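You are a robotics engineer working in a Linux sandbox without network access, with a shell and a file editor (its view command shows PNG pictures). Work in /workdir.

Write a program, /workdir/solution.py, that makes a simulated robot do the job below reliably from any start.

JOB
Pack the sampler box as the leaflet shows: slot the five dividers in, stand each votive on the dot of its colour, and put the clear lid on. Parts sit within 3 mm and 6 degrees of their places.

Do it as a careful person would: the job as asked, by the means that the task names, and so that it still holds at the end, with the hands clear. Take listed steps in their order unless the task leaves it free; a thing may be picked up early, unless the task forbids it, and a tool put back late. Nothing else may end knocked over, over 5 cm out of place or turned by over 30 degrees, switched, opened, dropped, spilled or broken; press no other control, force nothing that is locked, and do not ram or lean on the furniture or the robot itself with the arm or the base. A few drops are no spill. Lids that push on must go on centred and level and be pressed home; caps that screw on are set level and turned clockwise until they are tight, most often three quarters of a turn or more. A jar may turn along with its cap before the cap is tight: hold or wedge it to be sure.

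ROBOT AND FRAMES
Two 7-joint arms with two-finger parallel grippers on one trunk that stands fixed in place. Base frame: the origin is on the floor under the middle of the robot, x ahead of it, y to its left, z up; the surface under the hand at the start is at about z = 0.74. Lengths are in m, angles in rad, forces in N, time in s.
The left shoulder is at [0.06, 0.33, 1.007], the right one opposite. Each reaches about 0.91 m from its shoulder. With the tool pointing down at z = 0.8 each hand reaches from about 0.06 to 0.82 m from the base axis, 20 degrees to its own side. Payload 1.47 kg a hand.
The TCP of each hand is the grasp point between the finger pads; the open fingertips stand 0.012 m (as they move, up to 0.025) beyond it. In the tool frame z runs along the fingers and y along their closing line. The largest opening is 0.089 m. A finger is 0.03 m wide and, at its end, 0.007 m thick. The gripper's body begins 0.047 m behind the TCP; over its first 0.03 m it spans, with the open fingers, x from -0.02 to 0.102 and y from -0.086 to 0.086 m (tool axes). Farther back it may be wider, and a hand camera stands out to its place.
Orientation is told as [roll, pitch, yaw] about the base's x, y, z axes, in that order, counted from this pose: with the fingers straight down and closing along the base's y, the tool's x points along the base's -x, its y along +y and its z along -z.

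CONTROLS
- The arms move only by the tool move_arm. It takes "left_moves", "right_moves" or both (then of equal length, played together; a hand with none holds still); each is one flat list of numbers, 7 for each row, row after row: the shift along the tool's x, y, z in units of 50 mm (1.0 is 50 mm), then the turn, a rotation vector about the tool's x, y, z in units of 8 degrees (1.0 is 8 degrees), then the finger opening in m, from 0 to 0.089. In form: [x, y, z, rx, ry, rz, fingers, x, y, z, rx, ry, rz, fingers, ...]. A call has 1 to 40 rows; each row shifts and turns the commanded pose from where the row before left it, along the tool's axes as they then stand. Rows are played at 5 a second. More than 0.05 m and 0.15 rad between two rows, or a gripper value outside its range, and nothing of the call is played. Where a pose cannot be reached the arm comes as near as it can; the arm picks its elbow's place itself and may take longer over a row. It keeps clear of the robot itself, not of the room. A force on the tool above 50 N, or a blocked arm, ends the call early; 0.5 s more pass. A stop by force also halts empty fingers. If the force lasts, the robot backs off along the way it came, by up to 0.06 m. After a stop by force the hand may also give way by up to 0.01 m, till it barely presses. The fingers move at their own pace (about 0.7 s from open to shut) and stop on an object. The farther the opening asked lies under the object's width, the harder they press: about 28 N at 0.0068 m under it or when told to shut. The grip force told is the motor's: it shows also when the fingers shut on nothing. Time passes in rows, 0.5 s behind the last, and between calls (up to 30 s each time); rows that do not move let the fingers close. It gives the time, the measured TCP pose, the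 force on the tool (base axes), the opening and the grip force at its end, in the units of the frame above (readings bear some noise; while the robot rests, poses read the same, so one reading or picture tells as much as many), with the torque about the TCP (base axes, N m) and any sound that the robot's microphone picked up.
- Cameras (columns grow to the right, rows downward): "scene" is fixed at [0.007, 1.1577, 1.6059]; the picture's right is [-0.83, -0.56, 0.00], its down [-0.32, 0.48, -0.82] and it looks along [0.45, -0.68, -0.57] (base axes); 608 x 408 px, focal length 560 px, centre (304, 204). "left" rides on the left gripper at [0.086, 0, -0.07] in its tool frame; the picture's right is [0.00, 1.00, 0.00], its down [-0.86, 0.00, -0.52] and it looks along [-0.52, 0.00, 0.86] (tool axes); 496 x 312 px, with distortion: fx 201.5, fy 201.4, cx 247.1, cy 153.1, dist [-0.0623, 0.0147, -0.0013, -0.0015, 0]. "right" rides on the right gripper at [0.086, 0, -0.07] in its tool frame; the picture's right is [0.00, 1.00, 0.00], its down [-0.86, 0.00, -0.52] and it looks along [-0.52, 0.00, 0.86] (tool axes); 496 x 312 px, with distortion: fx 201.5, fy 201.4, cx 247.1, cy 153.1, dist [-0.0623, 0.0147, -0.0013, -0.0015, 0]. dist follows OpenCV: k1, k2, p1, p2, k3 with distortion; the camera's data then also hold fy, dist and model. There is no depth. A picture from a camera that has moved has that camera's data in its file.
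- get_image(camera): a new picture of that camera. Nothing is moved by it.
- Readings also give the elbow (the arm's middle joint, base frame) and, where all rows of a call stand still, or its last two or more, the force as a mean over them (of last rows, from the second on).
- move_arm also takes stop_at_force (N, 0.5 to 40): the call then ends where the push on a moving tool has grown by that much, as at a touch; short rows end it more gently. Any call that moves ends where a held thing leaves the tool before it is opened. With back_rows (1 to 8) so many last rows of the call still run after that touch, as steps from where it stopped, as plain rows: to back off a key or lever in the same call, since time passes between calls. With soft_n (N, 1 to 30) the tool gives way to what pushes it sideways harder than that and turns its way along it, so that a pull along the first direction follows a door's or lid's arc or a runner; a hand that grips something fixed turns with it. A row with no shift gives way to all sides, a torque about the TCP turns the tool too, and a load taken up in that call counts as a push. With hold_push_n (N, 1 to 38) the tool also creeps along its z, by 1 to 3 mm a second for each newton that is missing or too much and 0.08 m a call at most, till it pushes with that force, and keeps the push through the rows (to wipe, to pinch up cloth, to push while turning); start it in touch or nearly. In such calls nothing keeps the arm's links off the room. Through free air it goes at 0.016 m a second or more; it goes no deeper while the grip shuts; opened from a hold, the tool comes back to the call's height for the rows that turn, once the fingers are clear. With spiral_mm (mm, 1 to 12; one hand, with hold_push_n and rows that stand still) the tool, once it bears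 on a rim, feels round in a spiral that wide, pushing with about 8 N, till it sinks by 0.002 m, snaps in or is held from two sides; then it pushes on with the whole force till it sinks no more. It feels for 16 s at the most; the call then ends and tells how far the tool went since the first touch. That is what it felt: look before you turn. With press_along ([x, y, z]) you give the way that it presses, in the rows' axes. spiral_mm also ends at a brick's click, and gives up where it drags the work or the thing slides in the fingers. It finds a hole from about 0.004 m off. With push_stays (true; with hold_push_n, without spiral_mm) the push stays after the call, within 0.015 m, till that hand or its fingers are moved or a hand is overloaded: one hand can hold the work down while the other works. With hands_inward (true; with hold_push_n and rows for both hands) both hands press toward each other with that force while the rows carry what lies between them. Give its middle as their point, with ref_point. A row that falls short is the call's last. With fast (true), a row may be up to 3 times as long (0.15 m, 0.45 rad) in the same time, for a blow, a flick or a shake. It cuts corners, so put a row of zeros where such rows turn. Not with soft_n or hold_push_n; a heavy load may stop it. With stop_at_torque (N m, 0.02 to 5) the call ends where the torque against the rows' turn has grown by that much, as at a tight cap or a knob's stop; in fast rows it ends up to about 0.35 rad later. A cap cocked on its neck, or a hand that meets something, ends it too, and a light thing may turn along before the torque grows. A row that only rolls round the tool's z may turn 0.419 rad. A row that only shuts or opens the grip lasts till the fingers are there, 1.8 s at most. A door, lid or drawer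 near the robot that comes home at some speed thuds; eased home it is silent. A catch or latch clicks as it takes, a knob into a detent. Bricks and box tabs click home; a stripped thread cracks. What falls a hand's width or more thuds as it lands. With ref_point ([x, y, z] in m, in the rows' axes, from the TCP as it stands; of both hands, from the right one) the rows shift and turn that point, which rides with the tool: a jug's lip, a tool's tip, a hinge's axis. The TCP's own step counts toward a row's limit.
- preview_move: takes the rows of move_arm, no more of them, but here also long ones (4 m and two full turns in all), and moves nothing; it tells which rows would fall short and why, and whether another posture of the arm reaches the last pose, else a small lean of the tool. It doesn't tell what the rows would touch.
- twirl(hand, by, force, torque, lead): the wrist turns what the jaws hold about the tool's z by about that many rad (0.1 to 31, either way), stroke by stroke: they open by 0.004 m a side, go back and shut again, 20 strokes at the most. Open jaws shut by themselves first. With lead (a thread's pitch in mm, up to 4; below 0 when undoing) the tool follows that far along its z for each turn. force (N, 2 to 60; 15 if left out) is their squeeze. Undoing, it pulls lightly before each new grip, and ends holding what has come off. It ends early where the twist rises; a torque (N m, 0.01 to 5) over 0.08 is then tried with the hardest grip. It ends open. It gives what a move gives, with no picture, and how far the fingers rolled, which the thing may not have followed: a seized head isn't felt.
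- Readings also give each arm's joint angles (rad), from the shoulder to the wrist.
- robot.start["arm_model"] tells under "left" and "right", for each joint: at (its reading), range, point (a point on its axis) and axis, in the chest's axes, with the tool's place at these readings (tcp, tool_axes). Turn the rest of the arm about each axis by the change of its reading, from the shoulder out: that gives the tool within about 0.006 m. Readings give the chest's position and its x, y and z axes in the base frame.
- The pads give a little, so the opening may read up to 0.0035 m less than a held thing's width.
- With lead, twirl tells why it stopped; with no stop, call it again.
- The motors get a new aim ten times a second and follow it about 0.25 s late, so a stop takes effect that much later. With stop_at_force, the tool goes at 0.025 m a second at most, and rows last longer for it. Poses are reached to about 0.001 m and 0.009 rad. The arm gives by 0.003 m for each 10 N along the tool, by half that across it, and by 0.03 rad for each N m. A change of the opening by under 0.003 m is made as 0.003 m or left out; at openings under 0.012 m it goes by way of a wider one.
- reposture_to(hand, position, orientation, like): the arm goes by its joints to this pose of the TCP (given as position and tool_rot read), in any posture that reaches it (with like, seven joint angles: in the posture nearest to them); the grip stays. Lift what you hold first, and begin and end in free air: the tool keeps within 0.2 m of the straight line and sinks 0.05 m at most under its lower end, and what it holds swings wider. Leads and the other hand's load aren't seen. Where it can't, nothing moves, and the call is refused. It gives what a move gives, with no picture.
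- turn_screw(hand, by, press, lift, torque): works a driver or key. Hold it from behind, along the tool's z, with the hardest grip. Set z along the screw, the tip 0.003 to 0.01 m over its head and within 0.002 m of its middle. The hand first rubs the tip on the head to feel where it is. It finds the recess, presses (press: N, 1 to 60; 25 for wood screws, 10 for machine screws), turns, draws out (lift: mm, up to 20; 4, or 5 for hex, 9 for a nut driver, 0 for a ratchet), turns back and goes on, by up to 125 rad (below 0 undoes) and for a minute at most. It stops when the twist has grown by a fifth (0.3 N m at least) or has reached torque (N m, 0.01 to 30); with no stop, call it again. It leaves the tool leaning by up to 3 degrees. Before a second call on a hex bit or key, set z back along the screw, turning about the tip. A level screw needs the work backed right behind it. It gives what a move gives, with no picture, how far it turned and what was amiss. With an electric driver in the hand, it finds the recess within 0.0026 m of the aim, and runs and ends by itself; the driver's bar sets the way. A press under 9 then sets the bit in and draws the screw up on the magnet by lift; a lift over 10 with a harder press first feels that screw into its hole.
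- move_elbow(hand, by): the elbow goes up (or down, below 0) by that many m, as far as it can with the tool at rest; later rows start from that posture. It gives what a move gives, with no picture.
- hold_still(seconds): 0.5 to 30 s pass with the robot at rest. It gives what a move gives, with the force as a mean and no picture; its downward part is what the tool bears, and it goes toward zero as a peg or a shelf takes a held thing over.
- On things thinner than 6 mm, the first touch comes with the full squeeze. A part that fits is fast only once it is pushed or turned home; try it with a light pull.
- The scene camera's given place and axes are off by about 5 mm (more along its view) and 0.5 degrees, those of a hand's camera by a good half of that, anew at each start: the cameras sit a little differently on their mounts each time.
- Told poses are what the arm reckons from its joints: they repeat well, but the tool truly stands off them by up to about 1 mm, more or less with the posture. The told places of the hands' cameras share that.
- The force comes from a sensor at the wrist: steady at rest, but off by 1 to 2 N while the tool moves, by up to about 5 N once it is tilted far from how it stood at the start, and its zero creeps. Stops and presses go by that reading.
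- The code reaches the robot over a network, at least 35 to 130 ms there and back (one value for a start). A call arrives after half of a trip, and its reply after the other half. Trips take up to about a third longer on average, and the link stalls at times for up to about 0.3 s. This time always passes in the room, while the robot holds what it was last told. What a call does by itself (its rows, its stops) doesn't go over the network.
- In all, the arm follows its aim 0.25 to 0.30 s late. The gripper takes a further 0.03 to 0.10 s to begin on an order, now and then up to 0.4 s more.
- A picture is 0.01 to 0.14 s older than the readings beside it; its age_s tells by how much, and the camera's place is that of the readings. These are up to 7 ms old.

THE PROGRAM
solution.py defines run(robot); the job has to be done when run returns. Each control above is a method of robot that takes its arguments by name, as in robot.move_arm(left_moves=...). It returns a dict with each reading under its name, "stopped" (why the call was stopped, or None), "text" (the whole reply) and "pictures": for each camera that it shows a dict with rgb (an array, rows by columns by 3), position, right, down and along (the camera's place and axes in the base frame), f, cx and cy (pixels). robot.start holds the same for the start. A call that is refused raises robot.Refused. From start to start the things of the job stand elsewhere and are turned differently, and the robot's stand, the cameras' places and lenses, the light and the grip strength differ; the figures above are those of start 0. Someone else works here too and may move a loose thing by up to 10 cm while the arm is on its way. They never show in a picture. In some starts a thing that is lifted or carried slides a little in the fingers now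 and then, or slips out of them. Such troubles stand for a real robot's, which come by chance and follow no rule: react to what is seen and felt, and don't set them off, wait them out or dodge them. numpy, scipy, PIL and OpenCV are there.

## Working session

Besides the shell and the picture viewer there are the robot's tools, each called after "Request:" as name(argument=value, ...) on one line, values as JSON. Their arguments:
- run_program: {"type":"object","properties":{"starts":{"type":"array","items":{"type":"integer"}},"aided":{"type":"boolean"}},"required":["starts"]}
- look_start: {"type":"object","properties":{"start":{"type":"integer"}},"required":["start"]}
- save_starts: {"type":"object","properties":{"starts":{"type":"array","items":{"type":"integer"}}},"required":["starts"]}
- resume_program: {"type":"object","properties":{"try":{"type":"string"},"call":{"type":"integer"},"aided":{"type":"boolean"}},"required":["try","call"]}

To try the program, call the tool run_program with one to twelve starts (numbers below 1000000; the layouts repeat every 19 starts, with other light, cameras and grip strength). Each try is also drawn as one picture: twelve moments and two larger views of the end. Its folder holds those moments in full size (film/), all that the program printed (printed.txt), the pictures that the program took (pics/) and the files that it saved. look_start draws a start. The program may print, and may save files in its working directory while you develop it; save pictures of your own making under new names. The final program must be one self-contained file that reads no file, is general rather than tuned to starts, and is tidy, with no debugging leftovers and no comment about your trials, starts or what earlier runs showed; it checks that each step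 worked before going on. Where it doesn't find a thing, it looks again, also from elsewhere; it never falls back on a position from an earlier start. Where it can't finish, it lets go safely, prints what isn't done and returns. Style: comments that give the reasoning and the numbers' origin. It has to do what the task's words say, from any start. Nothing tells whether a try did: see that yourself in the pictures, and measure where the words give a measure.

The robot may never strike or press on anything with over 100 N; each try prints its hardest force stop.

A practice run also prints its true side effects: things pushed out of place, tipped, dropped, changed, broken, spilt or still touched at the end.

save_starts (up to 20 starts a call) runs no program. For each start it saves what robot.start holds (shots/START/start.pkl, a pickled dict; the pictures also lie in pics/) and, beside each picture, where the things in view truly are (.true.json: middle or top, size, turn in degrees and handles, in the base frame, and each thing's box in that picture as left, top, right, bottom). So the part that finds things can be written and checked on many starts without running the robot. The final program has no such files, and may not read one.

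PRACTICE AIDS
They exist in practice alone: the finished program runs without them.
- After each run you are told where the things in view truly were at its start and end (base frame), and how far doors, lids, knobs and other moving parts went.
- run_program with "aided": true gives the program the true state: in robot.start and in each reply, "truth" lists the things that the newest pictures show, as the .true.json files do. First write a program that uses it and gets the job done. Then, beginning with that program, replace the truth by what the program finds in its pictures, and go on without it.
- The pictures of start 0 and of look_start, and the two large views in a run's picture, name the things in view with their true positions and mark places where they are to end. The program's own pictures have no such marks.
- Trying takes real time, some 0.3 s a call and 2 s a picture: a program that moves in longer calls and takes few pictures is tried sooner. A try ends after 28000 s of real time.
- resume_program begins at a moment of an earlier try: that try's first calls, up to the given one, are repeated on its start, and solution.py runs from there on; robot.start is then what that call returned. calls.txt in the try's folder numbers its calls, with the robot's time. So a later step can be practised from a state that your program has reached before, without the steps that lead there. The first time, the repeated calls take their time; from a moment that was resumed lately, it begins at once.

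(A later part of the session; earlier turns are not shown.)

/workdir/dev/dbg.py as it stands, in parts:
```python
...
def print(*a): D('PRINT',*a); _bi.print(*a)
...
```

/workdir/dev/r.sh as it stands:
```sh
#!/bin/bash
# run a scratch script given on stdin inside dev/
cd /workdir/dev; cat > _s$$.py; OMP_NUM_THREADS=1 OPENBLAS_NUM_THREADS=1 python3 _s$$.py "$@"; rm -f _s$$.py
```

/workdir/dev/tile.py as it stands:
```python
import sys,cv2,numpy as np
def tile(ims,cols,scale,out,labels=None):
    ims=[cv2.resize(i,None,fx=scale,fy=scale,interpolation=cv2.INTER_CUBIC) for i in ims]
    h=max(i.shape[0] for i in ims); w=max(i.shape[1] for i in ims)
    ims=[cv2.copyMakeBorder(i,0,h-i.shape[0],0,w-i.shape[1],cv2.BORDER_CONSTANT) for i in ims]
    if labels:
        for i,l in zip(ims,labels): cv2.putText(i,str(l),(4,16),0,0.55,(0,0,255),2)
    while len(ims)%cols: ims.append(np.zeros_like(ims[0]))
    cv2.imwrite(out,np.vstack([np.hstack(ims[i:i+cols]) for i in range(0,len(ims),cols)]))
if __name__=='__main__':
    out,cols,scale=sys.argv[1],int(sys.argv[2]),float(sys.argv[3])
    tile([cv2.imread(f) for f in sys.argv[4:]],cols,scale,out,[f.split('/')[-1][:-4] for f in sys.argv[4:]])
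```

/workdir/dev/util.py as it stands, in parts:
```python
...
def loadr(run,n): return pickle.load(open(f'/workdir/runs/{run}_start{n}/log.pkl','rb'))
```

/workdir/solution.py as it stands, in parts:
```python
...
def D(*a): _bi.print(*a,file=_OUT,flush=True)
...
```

```bash
cd /workdir/dev; cat parts/20_view.py parts/45_lid.py
```

```text
# ------------------------------------------------------------------------ pictures
# Hue (degrees) and least saturation of each paint once the table is made grey. The
# pale boards reach hue 43 at saturation 0.47, and a blue wall reaches saturation 0.3.
PAINTS = {"red": (-18, 10, 0.45), "yellow": (41, 70, 0.50), "green": (72, 160, 0.28),
          "blue": (200, 238, 0.38), "purple": (250, 315, 0.24)}
COLOURS = list(PAINTS) + ["white"]


def camera_pose(picture):
    axes = np.array([picture["right"], picture["down"], picture["along"]], float).T
    return Pose(picture["position"], Rotation.from_matrix(axes).as_matrix())


class View:
    """One picture of a hand camera, with what is needed to measure in it.

    haze is the share of white that the clear lid adds to what is seen through it.
    """

    def __init__(self, picture, tool, mount, opening, tint, haze=0.0):
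        self.rgb = np.asarray(picture["rgb"], np.float32)
        self.tool, self.camera = tool, tool @ mount
        self.focal = np.array([picture["f"], picture.get("fy", picture["f"])])
        self.centre = np.array([picture["cx"], picture["cy"]])
        self.dist = np.array(picture.get("dist", np.zeros(5)), float)
        self.size = np.array(self.rgb.shape[1::-1])
        self.clear = np.ones(self.rgb.shape[:2], np.float32)
        self.clear[-22:] = 0          # the gripper's housing shows along the lower edge
        self.clear = self.without([tool @ block_corners(*block) for block in finger_blocks(opening)]).clear
        balanced = cv2.GaussianBlur(self.rgb, (0, 0), 0.8) / np.float32(tint * 255)
        self.balanced = np.maximum(balanced - np.float32(haze), 0.01) / np.float32(1 - haze)
        hue, self.saturation, self.value = cv2.split(
            cv2.cvtColor(self.balanced, cv2.COLOR_RGB2HSV))
        self.hue = (hue + 40) % 360 - 40
        # Where a thing's colour is known, deep shade and glare may take much of it away.
        self.masks, self.lax_masks = self.colour_masks(1.0), self.colour_masks(0.6)

    def without(self, hulls):
        """This view with the convex things with these corner points masked out."""
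        hidden = np.zeros(self.clear.shape, np.uint8)
        for corners in hulls:
            if np.min((corners - self.camera.p) @ self.camera.R[:, 2]) > 0.005:
                outline = cv2.convexHull(np.round(self.project(corners)).astype(np.int32))
                cv2.fillConvexPoly(hidden, outline, 1)
        view = copy.copy(self)
        view.clear = self.clear * (1 - cv2.dilate(hidden, np.ones((5, 5), np.uint8)))
        return view

    def colour_masks(self, strictness):
        hue, saturation, value = self.hue, self.saturation, self.value / strictness ** 2
        masks = {name: (hue > low) & (hue < high) & (saturation > least * strictness) & (value > 0.2)
                 for name, (low, high, least) in PAINTS.items()}
        # White wax takes on some tan from the boards, so this mask is wide and holds
        # the table as well: white things are told by their edges and their brightness.
        masks["white"] = (saturation < 0.24) & (value > 0.4)
        least = self.balanced.min(2)
        around = cv2.medianBlur(np.uint8(np.clip(least[::4, ::4], 0, 1) * 255), 31) / np.float32(255)
        masks["bright"] = masks["white"] & (least > 1.12 * cv2.resize(around, least.shape[::-1]))
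        masks["brown"] = (hue > 6) & (hue < 31) & (saturation > 0.2)
        masks["brass"] = (hue > 33) & (hue < 60) & (saturation > 0.56)
        return {name: mask.astype(np.float32) for name, mask in masks.items()}

    def distortion(self, x, y):
        k1, k2, p1, p2, k3 = self.dist
        r2 = x * x + y * y
        return (1 + r2 * (k1 + r2 * (k2 + r2 * k3)),
                2 * p1 * x * y + p2 * (r2 + 2 * x * x), p1 * (r2 + 2 * y * y) + 2 * p2 * x * y)

    def project(self, points):
        q = (np.asarray(points, float) - self.camera.p) @ self.camera.R
        depth = np.maximum(q[..., 2], 1e-3)
        x, y = np.clip(q[..., 0] / depth, -2, 2), np.clip(q[..., 1] / depth, -2, 2)
        gain, dx, dy = self.distortion(x, y)
        return np.stack([x * gain + dx, y * gain + dy], -1) * self.focal + self.centre

    def rays(self, pixels):
        seen = (np.asarray(pixels, float) - self.centre) / self.focal
        x, y = seen[..., 0], seen[..., 1]
        for _ in range(8):
            gain, dx, dy = self.distortion(x, y)
            x, y = (seen[..., 0] - dx) / gain, (seen[..., 1] - dy) / gain
        return unit(np.stack([x, y, np.ones_like(x)], -1) @ self.camera.R.T)

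    def on_level(self, pixels, z):
        rays = self.rays(pixels)
        return self.camera.p + rays * ((z - self.camera.p[2]) / np.minimum(rays[..., 2:], -1e-3))

    def sample(self, image, pixels, how=cv2.INTER_LINEAR):
        """The image at these pixels (an array of any shape); 0 outside of it."""
        pixels = np.asarray(pixels, np.float32)
        flat = pixels.reshape(-1, pixels.shape[-2], 2)
        values = cv2.remap(image, flat, None, how, borderMode=cv2.BORDER_CONSTANT)
        return values.reshape(pixels.shape[:-1] + image.shape[2:])

    def sees(self, pixels):
        inside = np.all((pixels > 3) & (pixels < self.size - 4), axis=-1)
        return inside & (self.sample(self.clear, pixels) > 0.99)


class Chart:
    """A level grid over part of the table, onto which pictures are rectified."""

    def __init__(self, low, high, step):
        self.low, self.step = np.array(low[:2], float), step
        self.xy = np.stack(np.meshgrid(np.arange(low[0], high[0], step),
                                       np.arange(low[1], high[1], step), indexing="ij"), -1)

    def points(self, z):
        return np.dstack([self.xy, np.full(self.xy.shape[:2], z)])

    def holds(self, point):
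        """Whether a votive at this point would lie wholly on the chart."""
        return np.all((point[:2] > self.low + 0.03) & (point[:2] < self.xy[-1, -1] - 0.03))

    def shifted(self, image, by):
        """The image's value at each grid point plus by."""
        move = np.float32([[1, 0, by[1] / self.step], [0, 1, by[0] / self.step]])
        return cv2.warpAffine(image, move, image.shape[1::-1],
                              flags=cv2.INTER_LINEAR | cv2.WARP_INVERSE_MAP)


# -------------------------------------------------------------------- edge fitting
class Edges:
    """Points on a model's edges, the edges' directions, and a way out of the thing.

    inside names the mask that must hold just within the edge; with brighter, the
    inside must be the lighter side; shown leaves out points that are hidden. A faint
    edge is straight, brighter, and shows only in the mean of many points.
    """

    def __init__(self, points, along, outward, inside=None, brighter=False, shown=True, faint=False):
        self.points = np.asarray(points, float)
        self.along = np.broadcast_to(along, self.points.shape)
        self.outward = np.broadcast_to(outward, self.points.shape)
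        self.inside, self.brighter, self.shown, self.faint = inside, brighter or faint, shown, faint


def find_edges(view, edges, reach):
    """Search across each model point, up to reach pixels, for the strongest edge.

    Gives the pixels found, the normals, which points are in view and which were found.
    """
    pixels = view.project(edges.points)
    normal = unit(view.project(edges.points + 1e-4 * edges.along) - pixels)[:, ::-1] * [1, -1]
    outward = view.project(edges.points + 1e-4 * edges.outward) - pixels
    normal *= np.where(np.sum(normal * outward, 1) < 0, -1, 1)[:, None]
    step, pad = 0.25, 8
    offsets = np.arange(-round(reach / step) - pad, round(reach / step) + pad + 1) * step
    across = pixels[:, None] + offsets[:, None] * normal[:, None]
    slope = ndimage.gaussian_filter1d(view.sample(view.rgb, across, cv2.INTER_CUBIC),
                                      0.7 / step, axis=1, order=1) / step
    # Blue tells white card from tan wood best.
    strength = -1.5 * slope[..., 2] if edges.brighter else np.linalg.norm(slope, axis=2)
    # Picture grain gives slopes of up to 3 grey levels a pixel.
    least, most = (1.2, 4) if edges.faint else (4, 40)
    if edges.faint:
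        strength = ndimage.uniform_filter1d(np.clip(strength, -12, 12), 11, axis=0)
    peak = (strength >= np.roll(strength, 1, 1)) & (strength > np.roll(strength, -1, 1))
    peak &= np.abs(offsets) <= reach
    if edges.inside:
        within = view.sample(view.lax_masks[edges.inside], across - 2.5 * normal[:, None])
        peak &= within > 0.4
    # Of two edges the nearer wins, unless the other is much the stronger.
    merit = np.where(peak, np.minimum(strength, most) / (1 + (offsets / reach) ** 2), 0)
    best = np.clip(merit.argmax(1), 1, len(offsets) - 2)
    before, top, after = (strength[np.arange(len(best)), best + k] for k in (-1, 0, 1))
    fine = np.clip(0.5 * (before - after) / np.minimum(before - 2 * top + after, -1e-6), -1, 1)
    found = pixels + (offsets[best] + fine * step)[:, None] * normal
    in_view = view.sees(pixels) & edges.shown
    return found, normal, in_view, in_view & (merit.max(1) > 0) & (top > least) & view.sees(found)


def cone_edges(view, foot, top, foot_radius, top_radius, inside=None):
    """A blunt cone's outline: two tangents, and of each end's rim the arc that joins them."""
    middle, axis, height = (foot + top) / 2, unit(top - foot), np.linalg.norm(top - foot)
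    to_eye = view.camera.p - middle
    axes = axes_along(axis, to_eye)
    radius_at_eye = line_between(foot_radius, top_radius, 0.5 + to_eye @ axis / height)
    touch = np.clip(radius_at_eye / (to_eye @ axes[:, 0]), -1, 1)   # cosine of the tangents' place
    circle = ring(28)
    outward = circle @ axes.T
    edges = []
    for end, centre, radius in ((-1, foot, foot_radius), (1, top, top_radius)):
        face_shows = end * (to_eye @ axis) > height / 2
        points = centre - end * BEVEL * axis + (radius - BEVEL * (end > 0)) * outward
        edges.append(Edges(points, np.cross(axis, outward), unit(points - middle), inside,
                           shown=circle[:, 0] <= touch if face_shows else circle[:, 0] > touch))
    for side in (-1, 1):
        out = axes @ [touch, side * np.sqrt(1 - touch ** 2), 0]
        edges.append(Edges(line_points(foot + foot_radius * out, top + top_radius * out, 8),
                           axis, out, inside, shown=abs(touch) < 0.6))
    return edges


class Fit:
    """Fit the numbers x of model(x, view), a list of Edges, to some views.

    spread tells how far each number may lie from its first guess. Afterwards support
    is the share of the visible model points that lie on an edge, count their number,
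    and doubt the standard error of each number.
    """

    def __init__(self, views, model, guess, spread, reaches=(6, 4, 2.5, 2)):
        guess, spread = np.array(guess, float), np.array(spread, float)
        self.x = guess.copy()
        for reach in reaches:
            matches = [[np.concatenate(part) for part in
                        zip(*(find_edges(view, edges, reach) for edges in model(self.x, view)))]
                       for view in views]

            def misfit(x):
                parts = []
                for view, (found, normal, _, good) in zip(views, matches):
                    points = np.concatenate([edges.points for edges in model(x, view)])
                    parts.append(np.sum((view.project(points) - found) * normal, 1)[good])
                return np.concatenate(parts)

            error = misfit(self.x)
            slopes = np.stack([(misfit(self.x + step) - error) / 1e-5
                               for step in 1e-5 * np.eye(len(guess))], 1)
            change = np.zeros(len(guess))
            for width in np.geomspace(reach, 0.2 * reach, 6):
                # Cauchy weights; an edge is good to about a third of a pixel.
                weight = 9 / (1 + ((error + slopes @ change) / width) ** 2) ** 2
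                normal_matrix = slopes.T @ (slopes * weight[:, None]) + np.diag(spread ** -2)
                change = np.linalg.solve(normal_matrix, (guess - self.x) / spread ** 2
                                         - slopes.T @ (weight * error))
            self.x = self.x + change
        self.count = int(np.sum(np.abs(misfit(self.x)) < 0.8))
        self.support = self.count / max(sum(match[2].sum() for match in matches), 1)
        self.doubt = np.sqrt(np.diag(np.linalg.inv(normal_matrix)))


# ---------------------------------------------------- seeing the leaflet and the lid
def find_leaflet(views):
    """The middle of the leaflet's lower edge, with x pointing into it, or None."""
    chart = Chart([0.55, -0.5], [1.1, 0.6], 0.003)
    rise = seen_by = 0
    for view in views:
        pixels = view.project(chart.points(TABLE))
        light = np.log(view.sample(view.balanced.min(2), pixels) + 0.05)
        seen = cv2.erode(np.float32(view.sees(pixels)), np.ones((9, 1)), borderValue=0)
        # Paper is paler than the table. The lightest of the ground before a point is
        # taken, since a printed line is no step.
        ground = np.max([np.roll(light, rows, 0) for rows in (1, 2, 3)], axis=0)
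        paper = np.roll(view.sample(view.saturation, pixels) < 0.12, -1, 0)
        rise += np.float32(np.clip((np.roll(light, -1, 0) - ground) / 0.2, 0, 1) * paper * seen)
        seen_by += seen
    rise /= np.maximum(seen_by, 1)
    best, foot = 0.45, None       # the share of the edge that must show
    for yaw in np.radians(np.arange(-20, 20.5, 1.0)):
        along = np.linspace(-0.5, 0.5, 57)[:, None] * LEAFLET_WIDE * heading(yaw + np.pi / 2)
        score = sum(chart.shifted(rise, by) for by in along) / len(along)
        if score.max() > best:
            best = score.max()
            foot = flat_pose(*chart.xy[np.unravel_index(score.argmax(), score.shape)], yaw, TABLE)
    return foot


def leaflet_cloud(foot):
    """Points on the wedge that bears the leaflet: its sloping face and its two sides."""
    half = LEAFLET_WIDE / 2 + 0.004
    across, up = (grid.ravel() for grid in np.meshgrid(np.linspace(-half, half, 61),
                                                       np.linspace(0, LEAFLET_HIGH, 43)))
    face = np.c_[up * np.cos(LEAFLET_SLOPE), across, up * np.sin(LEAFLET_SLOPE)]
    sides = [face[np.abs(across) == half] * [1, 1, share] for share in np.linspace(0, 0.9, 10)]
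    return foot @ np.concatenate([face, *sides])


def lid_hull(lid):
    """lid is the middle of the top face, with x along the lid."""
    return lid @ block_corners([*-BASE_HALF, -LID_HIGH], [*BASE_HALF, 0.0])


def knob_hull(lid):
    return lid @ block_corners([-KNOB_RADIUS, -KNOB_RADIUS, 0.0], [KNOB_RADIUS, KNOB_RADIUS, KNOB_HIGH])


def lid_edges(lid):
    """The top face's edges. The clear plastic adds only about 6 grey levels of blue."""
    edges = []
    for axis, sign in itertools.product((0, 1), (-1, 1)):
        out, along = sign * np.eye(3)[axis], np.eye(3)[1 - axis]
        middle, span = out * BASE_HALF[axis], along * (BASE_HALF[1 - axis] - 0.004)
        edges.append(Edges(lid @ line_points(middle - span, middle + span, 100),
                           lid.R @ along, lid.R @ out, faint=True))
    return edges


def knob_edges(lid, view):
    return cone_edges(view, lid @ (KNOB_NECK * UP), lid @ (KNOB_HIGH * UP), KNOB_RADIUS, KNOB_RADIUS)


def fit_lid(views, lid, spread, reaches=(3, 2, 2), pivot=None):
    """Fit the lid; spread is for shifts along and turns about the pivot's axes (or its own)."""
    pivot = pivot or lid

    def moved(x):
        return pivot.nudged(x) @ pivot.inverse() @ lid

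    fit = Fit(views, lambda x, view: lid_edges(moved(x)) + knob_edges(moved(x), view),
              np.zeros(6), spread, reaches)
    return moved(fit.x), fit


def fit_held_lid(view, hold):
    """Between the pads the knob can only slide and turn in their plane, or spin a little."""
    pads = view.tool @ Pose(PADS)

    def fitted(slide, tilt):
        lid = pads.nudged([0, 0, slide, 0, tilt, 0]) @ pads.inverse() @ view.tool @ hold
        return fit_lid([view], lid, [0.001, 0.0001, 0.0005, 0.001, 0.005, 0.01], pivot=pads)

    as_taken = fitted(0.0, 0.0)
    if as_taken[1].support > 0.65:
        return as_taken
    slid = max(itertools.starmap(fitted, itertools.product(np.arange(7) * 0.0015, np.radians(np.arange(-6, 7)))),
               key=lambda pair: pair[1].support)
    return slid if slid[1].support > as_taken[1].support + 0.1 else as_taken


def knob_hints(view, chart, z):
    """Points at height z where a knob's brass head shows; the likeliest first."""
    brass = view.sample(view.masks["brass"] * view.clear, view.project(chart.points(z)))
    brass = cv2.morphologyEx(brass, cv2.MORPH_CLOSE, np.ones((9, 9)))       # fills a highlight
    merit = (cv2.GaussianBlur(brass, (0, 0), 0.006 / chart.step)
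             - 2 * cv2.GaussianBlur(brass, (0, 0), 0.02 / chart.step))
    peaks = np.argwhere((merit > 0.25) & (merit == ndimage.maximum_filter(merit, round(0.04 / chart.step))))
    return [np.r_[chart.xy[i, j], z] for i, j in sorted(peaks, key=lambda peak: -merit[tuple(peak)])]


def crossing(views, points):
    """The point nearest to each camera's line of sight to its point, and how far they miss it."""
    rays = [unit(point - view.camera.p) for view, point in zip(views, points)]
    across = np.concatenate([np.eye(3) - np.outer(ray, ray) for ray in rays])
    offsets = np.concatenate([part @ point for part, point in zip(np.split(across, len(rays)), points)])
    point = np.linalg.lstsq(across, offsets, rcond=None)[0]
    return point, np.linalg.norm(across @ point - offsets)


def search_lid(views, head, most_tilt):
    """Fit the knob's head near this point, then try the outline round it at every turn and tilt."""
    hang = Pose(-HEAD_HEIGHT * UP)
    fit = Fit(views, lambda x, view: knob_edges(Pose(head + x) @ hang, view), np.zeros(3), [0.004] * 3, (6, 4, 3, 2))
    blues = [cv2.GaussianBlur(view.rgb[..., 2], (0, 0), 0.6) for view in views]
    strips = np.array([edges.points + np.linspace(-0.003, 0.003, 5)[:, None, None] * edges.outward
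                       for edges in lid_edges(Pose())])

    def score(lid):
        total = 0
        for view, blue in zip(views, blues):
            pixels = view.project(lid @ strips)
            light = ndimage.uniform_filter1d(view.sample(blue, pixels), 15, axis=2)
            step = np.max(light[:, :-2] - light[:, 2:], axis=1)
            # Steps much stronger than the plastic's belong to other things.
            total += np.sum((step > 2.5) & (step < 25) & view.sees(pixels[:, 2]))
        return total

    # Steps of 1.5 and 3 degrees keep the outline within the strips.
    steps = np.arange(-8, 9) * np.radians(3)
    tilts = [turn([a, b, 0.0]) for a in steps for b in steps if np.hypot(a, b) <= most_tilt]
    lids = [Pose(head + fit.x, tilt @ turn_z(yaw)) @ hang for tilt in tilts for yaw in np.radians(np.arange(0, 180, 1.5))]
    fits = [fit_lid(views, lid, [0.002, 0.002, 0.002, 0.02, 0.02, 0.02], (4, 3, 2, 2))
            for lid in sorted(lids, key=score)[-5:]]
    return max(fits, key=lambda pair: pair[1].support)
```

```bash
cd /workdir/dev; ./r.sh <<'E'
from util import *
for n in (34,62,58,59,64,22):
    L=loadr('024',n)
    names=collections.Counter(x['name'] for l in L for x in (l['truth'] or []))
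    print(n,dict(names),[ (l['tag'][:14],len(l['truth'] or [])) for l in L[-3:]])
    for i,l in list(enumerate(L))[-12:]:
        for x in l['truth'] or []:
            if 'lid' in x['name']: print('  ',i,l['tag'][:14],x)
E
grep -h '^lid down' ../runs/024_start*/dbg.txt; awk 'length>120' parts/* | wc -l;  awk 'length>110' parts/* | wc -l; awk 'length>100' parts/* | wc -l
```

```text
34 {'sampler box': 146, 'long divider': 292, 'short divider': 438, 'votive': 1460} [('put_lid_on/wor', 16), ('view_of/<genex', 16), ('view_of/<genex', 16)]
62 {'sampler box': 126, 'long divider': 252, 'short divider': 378, 'votive': 1260} [('put_lid_on/wor', 16), ('view_of/<genex', 16), ('view_of/<genex', 16)]
58 {'sampler box': 122, 'long divider': 244, 'short divider': 366, 'votive': 1220} [('put_lid_on/wor', 16), ('view_of/<genex', 16), ('view_of/<genex', 16)]
59 {'sampler box': 117, 'long divider': 234, 'short divider': 351, 'votive': 1170} [('put_lid_on/wor', 16), ('view_of/<genex', 16), ('view_of/<genex', 16)]
64 {'sampler box': 123, 'long divider': 246, 'short divider': 359, 'votive': 1240} [('put_lid_on/wor', 16), ('view_of/<genex', 16), ('view_of/<genex', 16)]
22 {'sampler box': 134, 'long divider': 268, 'short divider': 402, 'votive': 1340} [('put_lid_on/wor', 16), ('view_of/<genex', 16), ('view_of/<genex', 16)]
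lid down (0.6 0.5 -1.4 | -0.05 -0.15 0.00) [-0.7, -0.2, -1.0] [-0.03, -0.14, 0.01]
lid down (0.1 0.4 -1.3 | -0.25 -0.21 -0.25) [0.1, -0.5, -1.6] [0.08, 0.12, 0.04]
lid down (-0.1 0.2 -0.9 | -0.23 -0.05 -0.11) [0.2, -0.5, -1.6] [0.08, 0.01, -0.01]
lid down (0.6 0.8 -1.2 | -0.10 0.05 0.09) [-0.2, -0.4, -2.1] [0.02, -0.02, 0.04]
lid down (0.8 -0.3 -1.1 | 0.00 0.10 -0.03) [0.5, -0.8, -0.9] [0.19, 0.06, 0.12]
lid down (0.2 0.4 -1.1 | 0.05 0.12 0.09) [-0.2, -0.5, -0.9] [0.04, 0.01, 0.02]
6
27
99
```

```bash
cd /workdir/dev; grep -h -B2 '^lid down' ../runs/024_start{34,62}/dbg.txt | sed 's/ el=.*as=[0-9.]*//' | cut -c1-260; grep -h 'sound\|heard' ../runs/02[45]*/dbg.txt | sed 's/.*\[/[/' | sort | uniq -c | head; tail -5 ../runs/024_start34/calls.txt | cut -c1-200
cat > unused.py <<'E'
import ast,sys,collections,re
src=open(sys.argv[1]).read(); tree=ast.parse(src)
loads=collections.Counter(); attrs=collections.Counter()
for n in ast.walk(tree):
    if isinstance(n,ast.Name) and isinstance(n.ctx,ast.Load): loads[n.id]+=1
    if isinstance(n,ast.Attribute) and isinstance(n.ctx,ast.Load): attrs[n.attr]+=1
def stores(node):
    return [n for n in ast.walk(node) if isinstance(n,ast.Name) and isinstance(n.ctx,ast.Store)]
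for n in tree.body:
    if isinstance(n,(ast.FunctionDef,ast.ClassDef)) and not loads[n.name] and n.name!='run': print('unused def',n.name)
    if isinstance(n,ast.Assign):
        for s in stores(n):
            if not loads[s.id]: print('unused const',s.id)
    if isinstance(n,(ast.Import,ast.ImportFrom)):
        for a in n.names:
            if not loads[(a.asname or a.name)]: print('unused import',a.name)
    if isinstance(n,ast.ClassDef):
        for m in n.body:
            if isinstance(m,ast.FunctionDef) and not m.name.startswith('__') and not attrs[m.name]: print('unused method',n.name,m.name)
for n in ast.walk(tree):
    if isinstance(n,ast.Attribute) and isinstance(n.ctx,ast.Store) and not attrs[n.attr]: print('unused attr',n.attr,n.lineno)
    if isinstance(n,ast.FunctionDef):
        l={x.id for x in ast.walk(n) if isinstance(x,ast.Name) and isinstance(x.ctx,ast.Load)}
        for s in {s.id for s in stores(n)}|{a.arg for a in n.args.args}:
            if s not in l and s not in('_','self'): print('unused local',n.name,s)
import builtins
defined={s.id for s in stores(tree)}|{n.name for n in ast.walk(tree) if isinstance(n,(ast.FunctionDef,ast.ClassDef))}|{a.arg for n in ast.walk(tree) if isinstance(n,ast.arguments) for a in n.args+[x for x in (n.vararg,n.kwarg) if x]}|{(a.asname or a.name) for n in tree.body if isinstance(n,(ast.Import,ast.ImportFrom)) for a in n.names}|{n.name for n in ast.walk(tree) if isinstance(n,ast.ExceptHandler)}|set(dir(builtins))
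for k in loads:
    if k not in defined: print('UNDEFINED',k)
for i,l in enumerate(src.split('\n'),1):
    if len(l)>110: print('long',i,len(l),l.strip()[:60])
E
cat > final.sh <<'E'
#!/bin/bash
# the parts without their debug lines -> solution.py
cd /workdir; cat dev/parts/*.py | grep -v '^ *D(' > solution.py; python3 -m py_compile solution.py; python3 dev/unused.py solution.py
E
chmod +x final.sh; ./final.sh
```

```text
held lid (-2.9 0.2 31.5 | -172.45 -0.91 -84.00) sup 1.00 n 296 doubt [0.02, 0.07, 0.02, 0.54, 0.44, 0.28] rel (0.0 -0.4 19.8 | -0.06 -0.24 0.02)
  mv r n=12 t=986.3 p=[552.8, -137.9, 842.4] miss=[1.7, 0.3, -13.2] [-0.3, -0.3, -0.2] F=[0.1, -0.5, -1.6] w=0.0236/23 stopped in row 10 (right hand): the force on the tool changed by as much as was asked; the commanded pose now lies on the row's line, as far 
lid down (0.1 0.4 -1.3 | -0.25 -0.21 -0.25) [0.1, -0.5, -1.6] [0.08, 0.12, 0.04]
--
held lid (-4.9 -0.0 32.6 | -164.08 -1.59 -84.46) sup 0.93 n 260 doubt [0.03, 0.07, 0.03, 0.53, 0.55, 0.28] rel (-0.3 0.1 20.1 | 0.03 -0.00 -0.00)
  mv r n=12 t=919.6 p=[543.1, 108.2, 843.5] miss=[4.1, -0.4, -12.7] [-0.0, 0.2, 0.0] F=[0.5, -0.8, -0.9] w=0.0238/28 stopped in row 11 (right hand): the force on the tool changed by as much as was asked; the commanded pose now lies on the row's line, as far al
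lid down (0.8 -0.3 -1.1 | 0.00 0.10 -0.03) [0.5, -0.8, -0.9] [0.19, 0.06, 0.12]
500 995.8 s get_image
501 1001.4 s move_arm
502 1001.4 s get_image
503 1006.4 s move_arm
504 1007.3 s reposture_to
unused const COLOURS
unused local search_dividers i
unused local insert_divider fit
unused local lower touched
unused attr doubt 454
long 219 111 grid = np.stack(np.meshgrid(*(np.linspace(a, b, int((b - a) 
long 477 112 shown = np.all([(at_rim[:, axis] - at) * np.sign(xy[axis] - 
long 762 111 share = sum(np.clip((chart.shifted(light, 0.0155 * out) - ch
long 776 113 hints += [(merit[i, j], Votive(colour, [*chart.xy[i, j], TAB
long 863 113 slid = max(itertools.starmap(fitted, itertools.product(np.ar
long 890 117 fit = Fit(views, lambda x, view: knob_edges(Pose(head + x) @
long 908 122 lids = [Pose(head + fit.x, tilt @ turn_z(yaw)) @ hang for ti
long 1002 111 dip = np.arccos(np.clip((span ** 2 + FOREARM ** 2 - UPPER_AR
long 1028 115 return abs(self.twist(tool)) + 10 * (not self.reaches(tool))
long 1246 113 if np.linalg.norm((goal.p - arm.aim.p)[:2]) < 0.015 and np.l
long 1397 114 return self.is_free_place(hint.middle) or hint.colour == mis
long 1398 120 np.linalg.norm(hint.middle - other.middle) > 0.03 for other 
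long 1409 114 hinted = any(hint.colour == votive.colour and np.linalg.norm
long 1466 121 grey = view.sees(pixels) & (view.sample(view.saturation, pix
long 1644 124 pose, fit = max((fit_divider([view], slot.shifted(rise * UP)
long 1687 114 votive = Votive(hold.colour, spot + UP * (VOTIVE_RADIUS - 0.
long 1709 116 plans.append((min(gap, 0.0035) - 0.002 * abs(tilt) - 0.0006 
long 1740 118 plan = votive and (votive.colour == colour and self.plan_dir
long 1765 120 votive = Votive(votive.colour, fit_votive([clear], votive.sh
long 1817 111 choices = itertools.chain(*(self.set_down_poses(arm, arm.loa
long 1864 119 for arm, tilt, spin in itertools.product(self.arms, np.radia
long 1870 112 cost = 10 * tilt + abs(np.cos(spin)) + 0.3 * sum(abs(arm.twi
long 1947 113 return f"stand votive {empty[0] + 1} ({CELLS[empty[0]][1]}) 
long 1981 115 f"votives on their dots: {len(job.filled)} of {len(CELLS)}; 
```

```bash
cd /workdir; grep -n ' 98[0-9]\.[0-9] s' runs/024_start34/calls.txt; cat > solution.py <<'E'
import numpy as np
def run(robot):
    def show(tag,r): print(tag,r['right_position'],r['right_force'],r['right_grip_width'],r.get('stopped'),[l for l in r['text'].split('\n') if 'sound' in l or 'click' in l])
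    show('start',robot.start)
    d=np.array([-np.sin(np.radians(8)),0,np.cos(np.radians(8))])
    # straight down in the tool's axes, from the reading
    from scipy.spatial.transform import Rotation
    R=Rotation.from_euler('xyz',robot.start['right_tool_rot']).as_matrix()@np.diag([-1,1,-1])
    d=R.T@[0,0,-1.0]
    def go(mm,n,**k): return robot.move_arm(right_moves=[float(v) for v in [*(d*mm/n/50),0,0,0,0.0]*n],**k)
    for rep in range(2):
        show('up',go(-4,2))
        show('touch',go(10,10,stop_at_force=3))
        for i in range(5): show('push',go(2,2))
        show('back',go(-10,3))
    show('up',go(-4,2))
    show('touch',go(10,10,stop_at_force=3))
E
```

```text
489:489 980.6 s move_arm
490:490 980.7 s get_image
491:491 982.0 s move_arm
492:492 982.0 s get_image
493:493 983.4 s move_arm
494:494 983.4 s get_image
495:495 986.3 s move_arm
496:496 987.5 s move_arm
497:497 989.3 s move_arm
498:498 989.4 s get_image
```

Request:
resume_program(try="024_start34", call=495, aided=true)

```text
start 34: the program ran to its end; ended at 1008 s after 18 calls; force stops 0; side effects: sampler lid is still touched; picture: runs/026_start34/film.png
truly, at the start (base frame, m): sampler box middle [0.552, -0.137, 0.757], turned 177.0 degrees; long divider middle [0.669, -0.423, 0.762], turned -90.0 degrees; long divider middle [0.638, -0.423, 0.762], turned -90.0 degrees; short divider middle [0.607, -0.423, 0.762], turned -90.0 degrees; short divider middle [0.576, -0.423, 0.762], turned -90.0 degrees; short divider middle [0.545, -0.423, 0.762], turned -90.0 degrees; votive middle [0.626, 0.17, 0.773], turned -90.0 degrees; votive middle [0.693, 0.036, 0.773], turned -90.0 degrees; votive middle [0.559, 0.103, 0.773], turned -90.0 degrees; votive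 middle [0.693, 0.17, 0.773], turned -90.0 degrees; votive middle [0.76, 0.057, 0.773], turned 54.0 degrees; votive middle [0.626, 0.103, 0.773], turned -90.0 degrees; votive middle [0.666, 0.29, 0.765], turned 32.0 degrees; votive middle [0.559, 0.036, 0.773], turned -90.0 degrees; votive middle [0.693, 0.103, 0.773], turned -90.0 degrees; votive middle [0.559, 0.17, 0.773], turned -90.0 degrees
truly, at the end (base frame, m): sampler box middle [0.553, -0.136, 0.757], turned 177.0 degrees; long divider middle [0.551, -0.162, 0.761], turned -3.0 degrees; long divider middle [0.554, -0.11, 0.761], turned -3.0 degrees; short divider middle [0.501, -0.133, 0.761], turned -93.0 degrees; short divider middle [0.553, -0.136, 0.761], turned -93.0 degrees; short divider middle [0.605, -0.139, 0.761], turned -93.0 degrees; votive middle [0.478, -0.08, 0.772], turned -93.0 degrees; votive middle [0.529, -0.083, 0.772], turned -108.0 degrees; votive middle [0.581, -0.086, 0.772], turned -95.0 degrees; votive middle [0.472, -0.183, 0.772], turned -36.0 degrees; votive middle [0.475, -0.131, 0.772], turned 118.0 degrees; votive middle [0.578, -0.138, 0.772], turned 159.0 degrees; votive middle [0.527, -0.134, 0.772], turned 77.0 degrees; votive middle [0.63, -0.141, 0.772], turned -123.0 degrees; votive middle [0.634, -0.089, 0.772], turned -105.0 degrees; votive middle [0.523, -0.186, 0.772], turned -105.0 degrees
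start [0.553, -0.1378, 0.8424] [0.1, -0.5, -1.6] 0.0236 stopped in row 10 (right hand): the force on the tool changed by as much as was asked; the commanded pose now lies on the row's line, as far along as the tool got []
up [0.5527, -0.1378, 0.8457] [0.3, -0.3, -2.5] 0.0236 None []
touch [0.5526, -0.138, 0.8424] [0.3, -0.2, -2.4] 0.0236 stopped in row 7 (right hand): the force on the tool changed by as much as was asked; the commanded pose now lies on the row's line, as far along as the tool got []
push [0.553, -0.1379, 0.8423] [1.1, -0.1, -0.1] 0.0236 None []
push [0.553, -0.1379, 0.8423] [-3.0, -2.0, 7.1] 0.0236 None []
push [0.5531, -0.1379, 0.8423] [-3.1, -1.8, 9.0] 0.0236 None []
push [0.5532, -0.1379, 0.8422] [-5.7, -2.9, 13.0] 0.0236 None []
push [0.5532, -0.1378, 0.8421] [-4.8, -3.5, 15.5] 0.0236 None []
back [0.5523, -0.1381, 0.8423] [0.6, -0.3, -0.7] 0.0236 None []
up [0.5523, -0.138, 0.8459] [0.3, -0.4, -2.6] 0.0236 None []
touch [0.5524, -0.1377, 0.8422] [0.3, -0.2, -2.3] 0.0236 stopped in row 6 (right hand): the force on the tool changed by as much as was asked; the commanded pose now lies on the row's line, as far along as the tool got []
push [0.5526, -0.1376, 0.8422] [-0.5, -2.7, 1.9] 0.0236 None []
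push [0.5526, -0.1376, 0.8422] [-1.1, -1.9, 4.1] 0.0236 None []
push [0.5526, -0.1375, 0.8422] [-2.6, -2.6, 8.3] 0.0236 None []
push [0.5527, -0.1375, 0.8421] [-4.7, -4.9, 12.9] 0.0236 None []
push [0.5528, -0.1374, 0.8421] [-6.4, -5.4, 15.9] 0.0236 None []
back [0.5524, -0.1374, 0.8422] [1.3, -2.1, -0.1] 0.0236 None []
up [0.5527, -0.1373, 0.8456] [0.3, -1.6, -3.0] 0.0236 None []
touch [0.5525, -0.1376, 0.8423] [0.2, -0.5, -2.3] 0.0236 stopped in row 7 (right hand): the force on the tool changed by as much as was asked; the commanded pose now lies on the row's line, as far along as the tool got []
```

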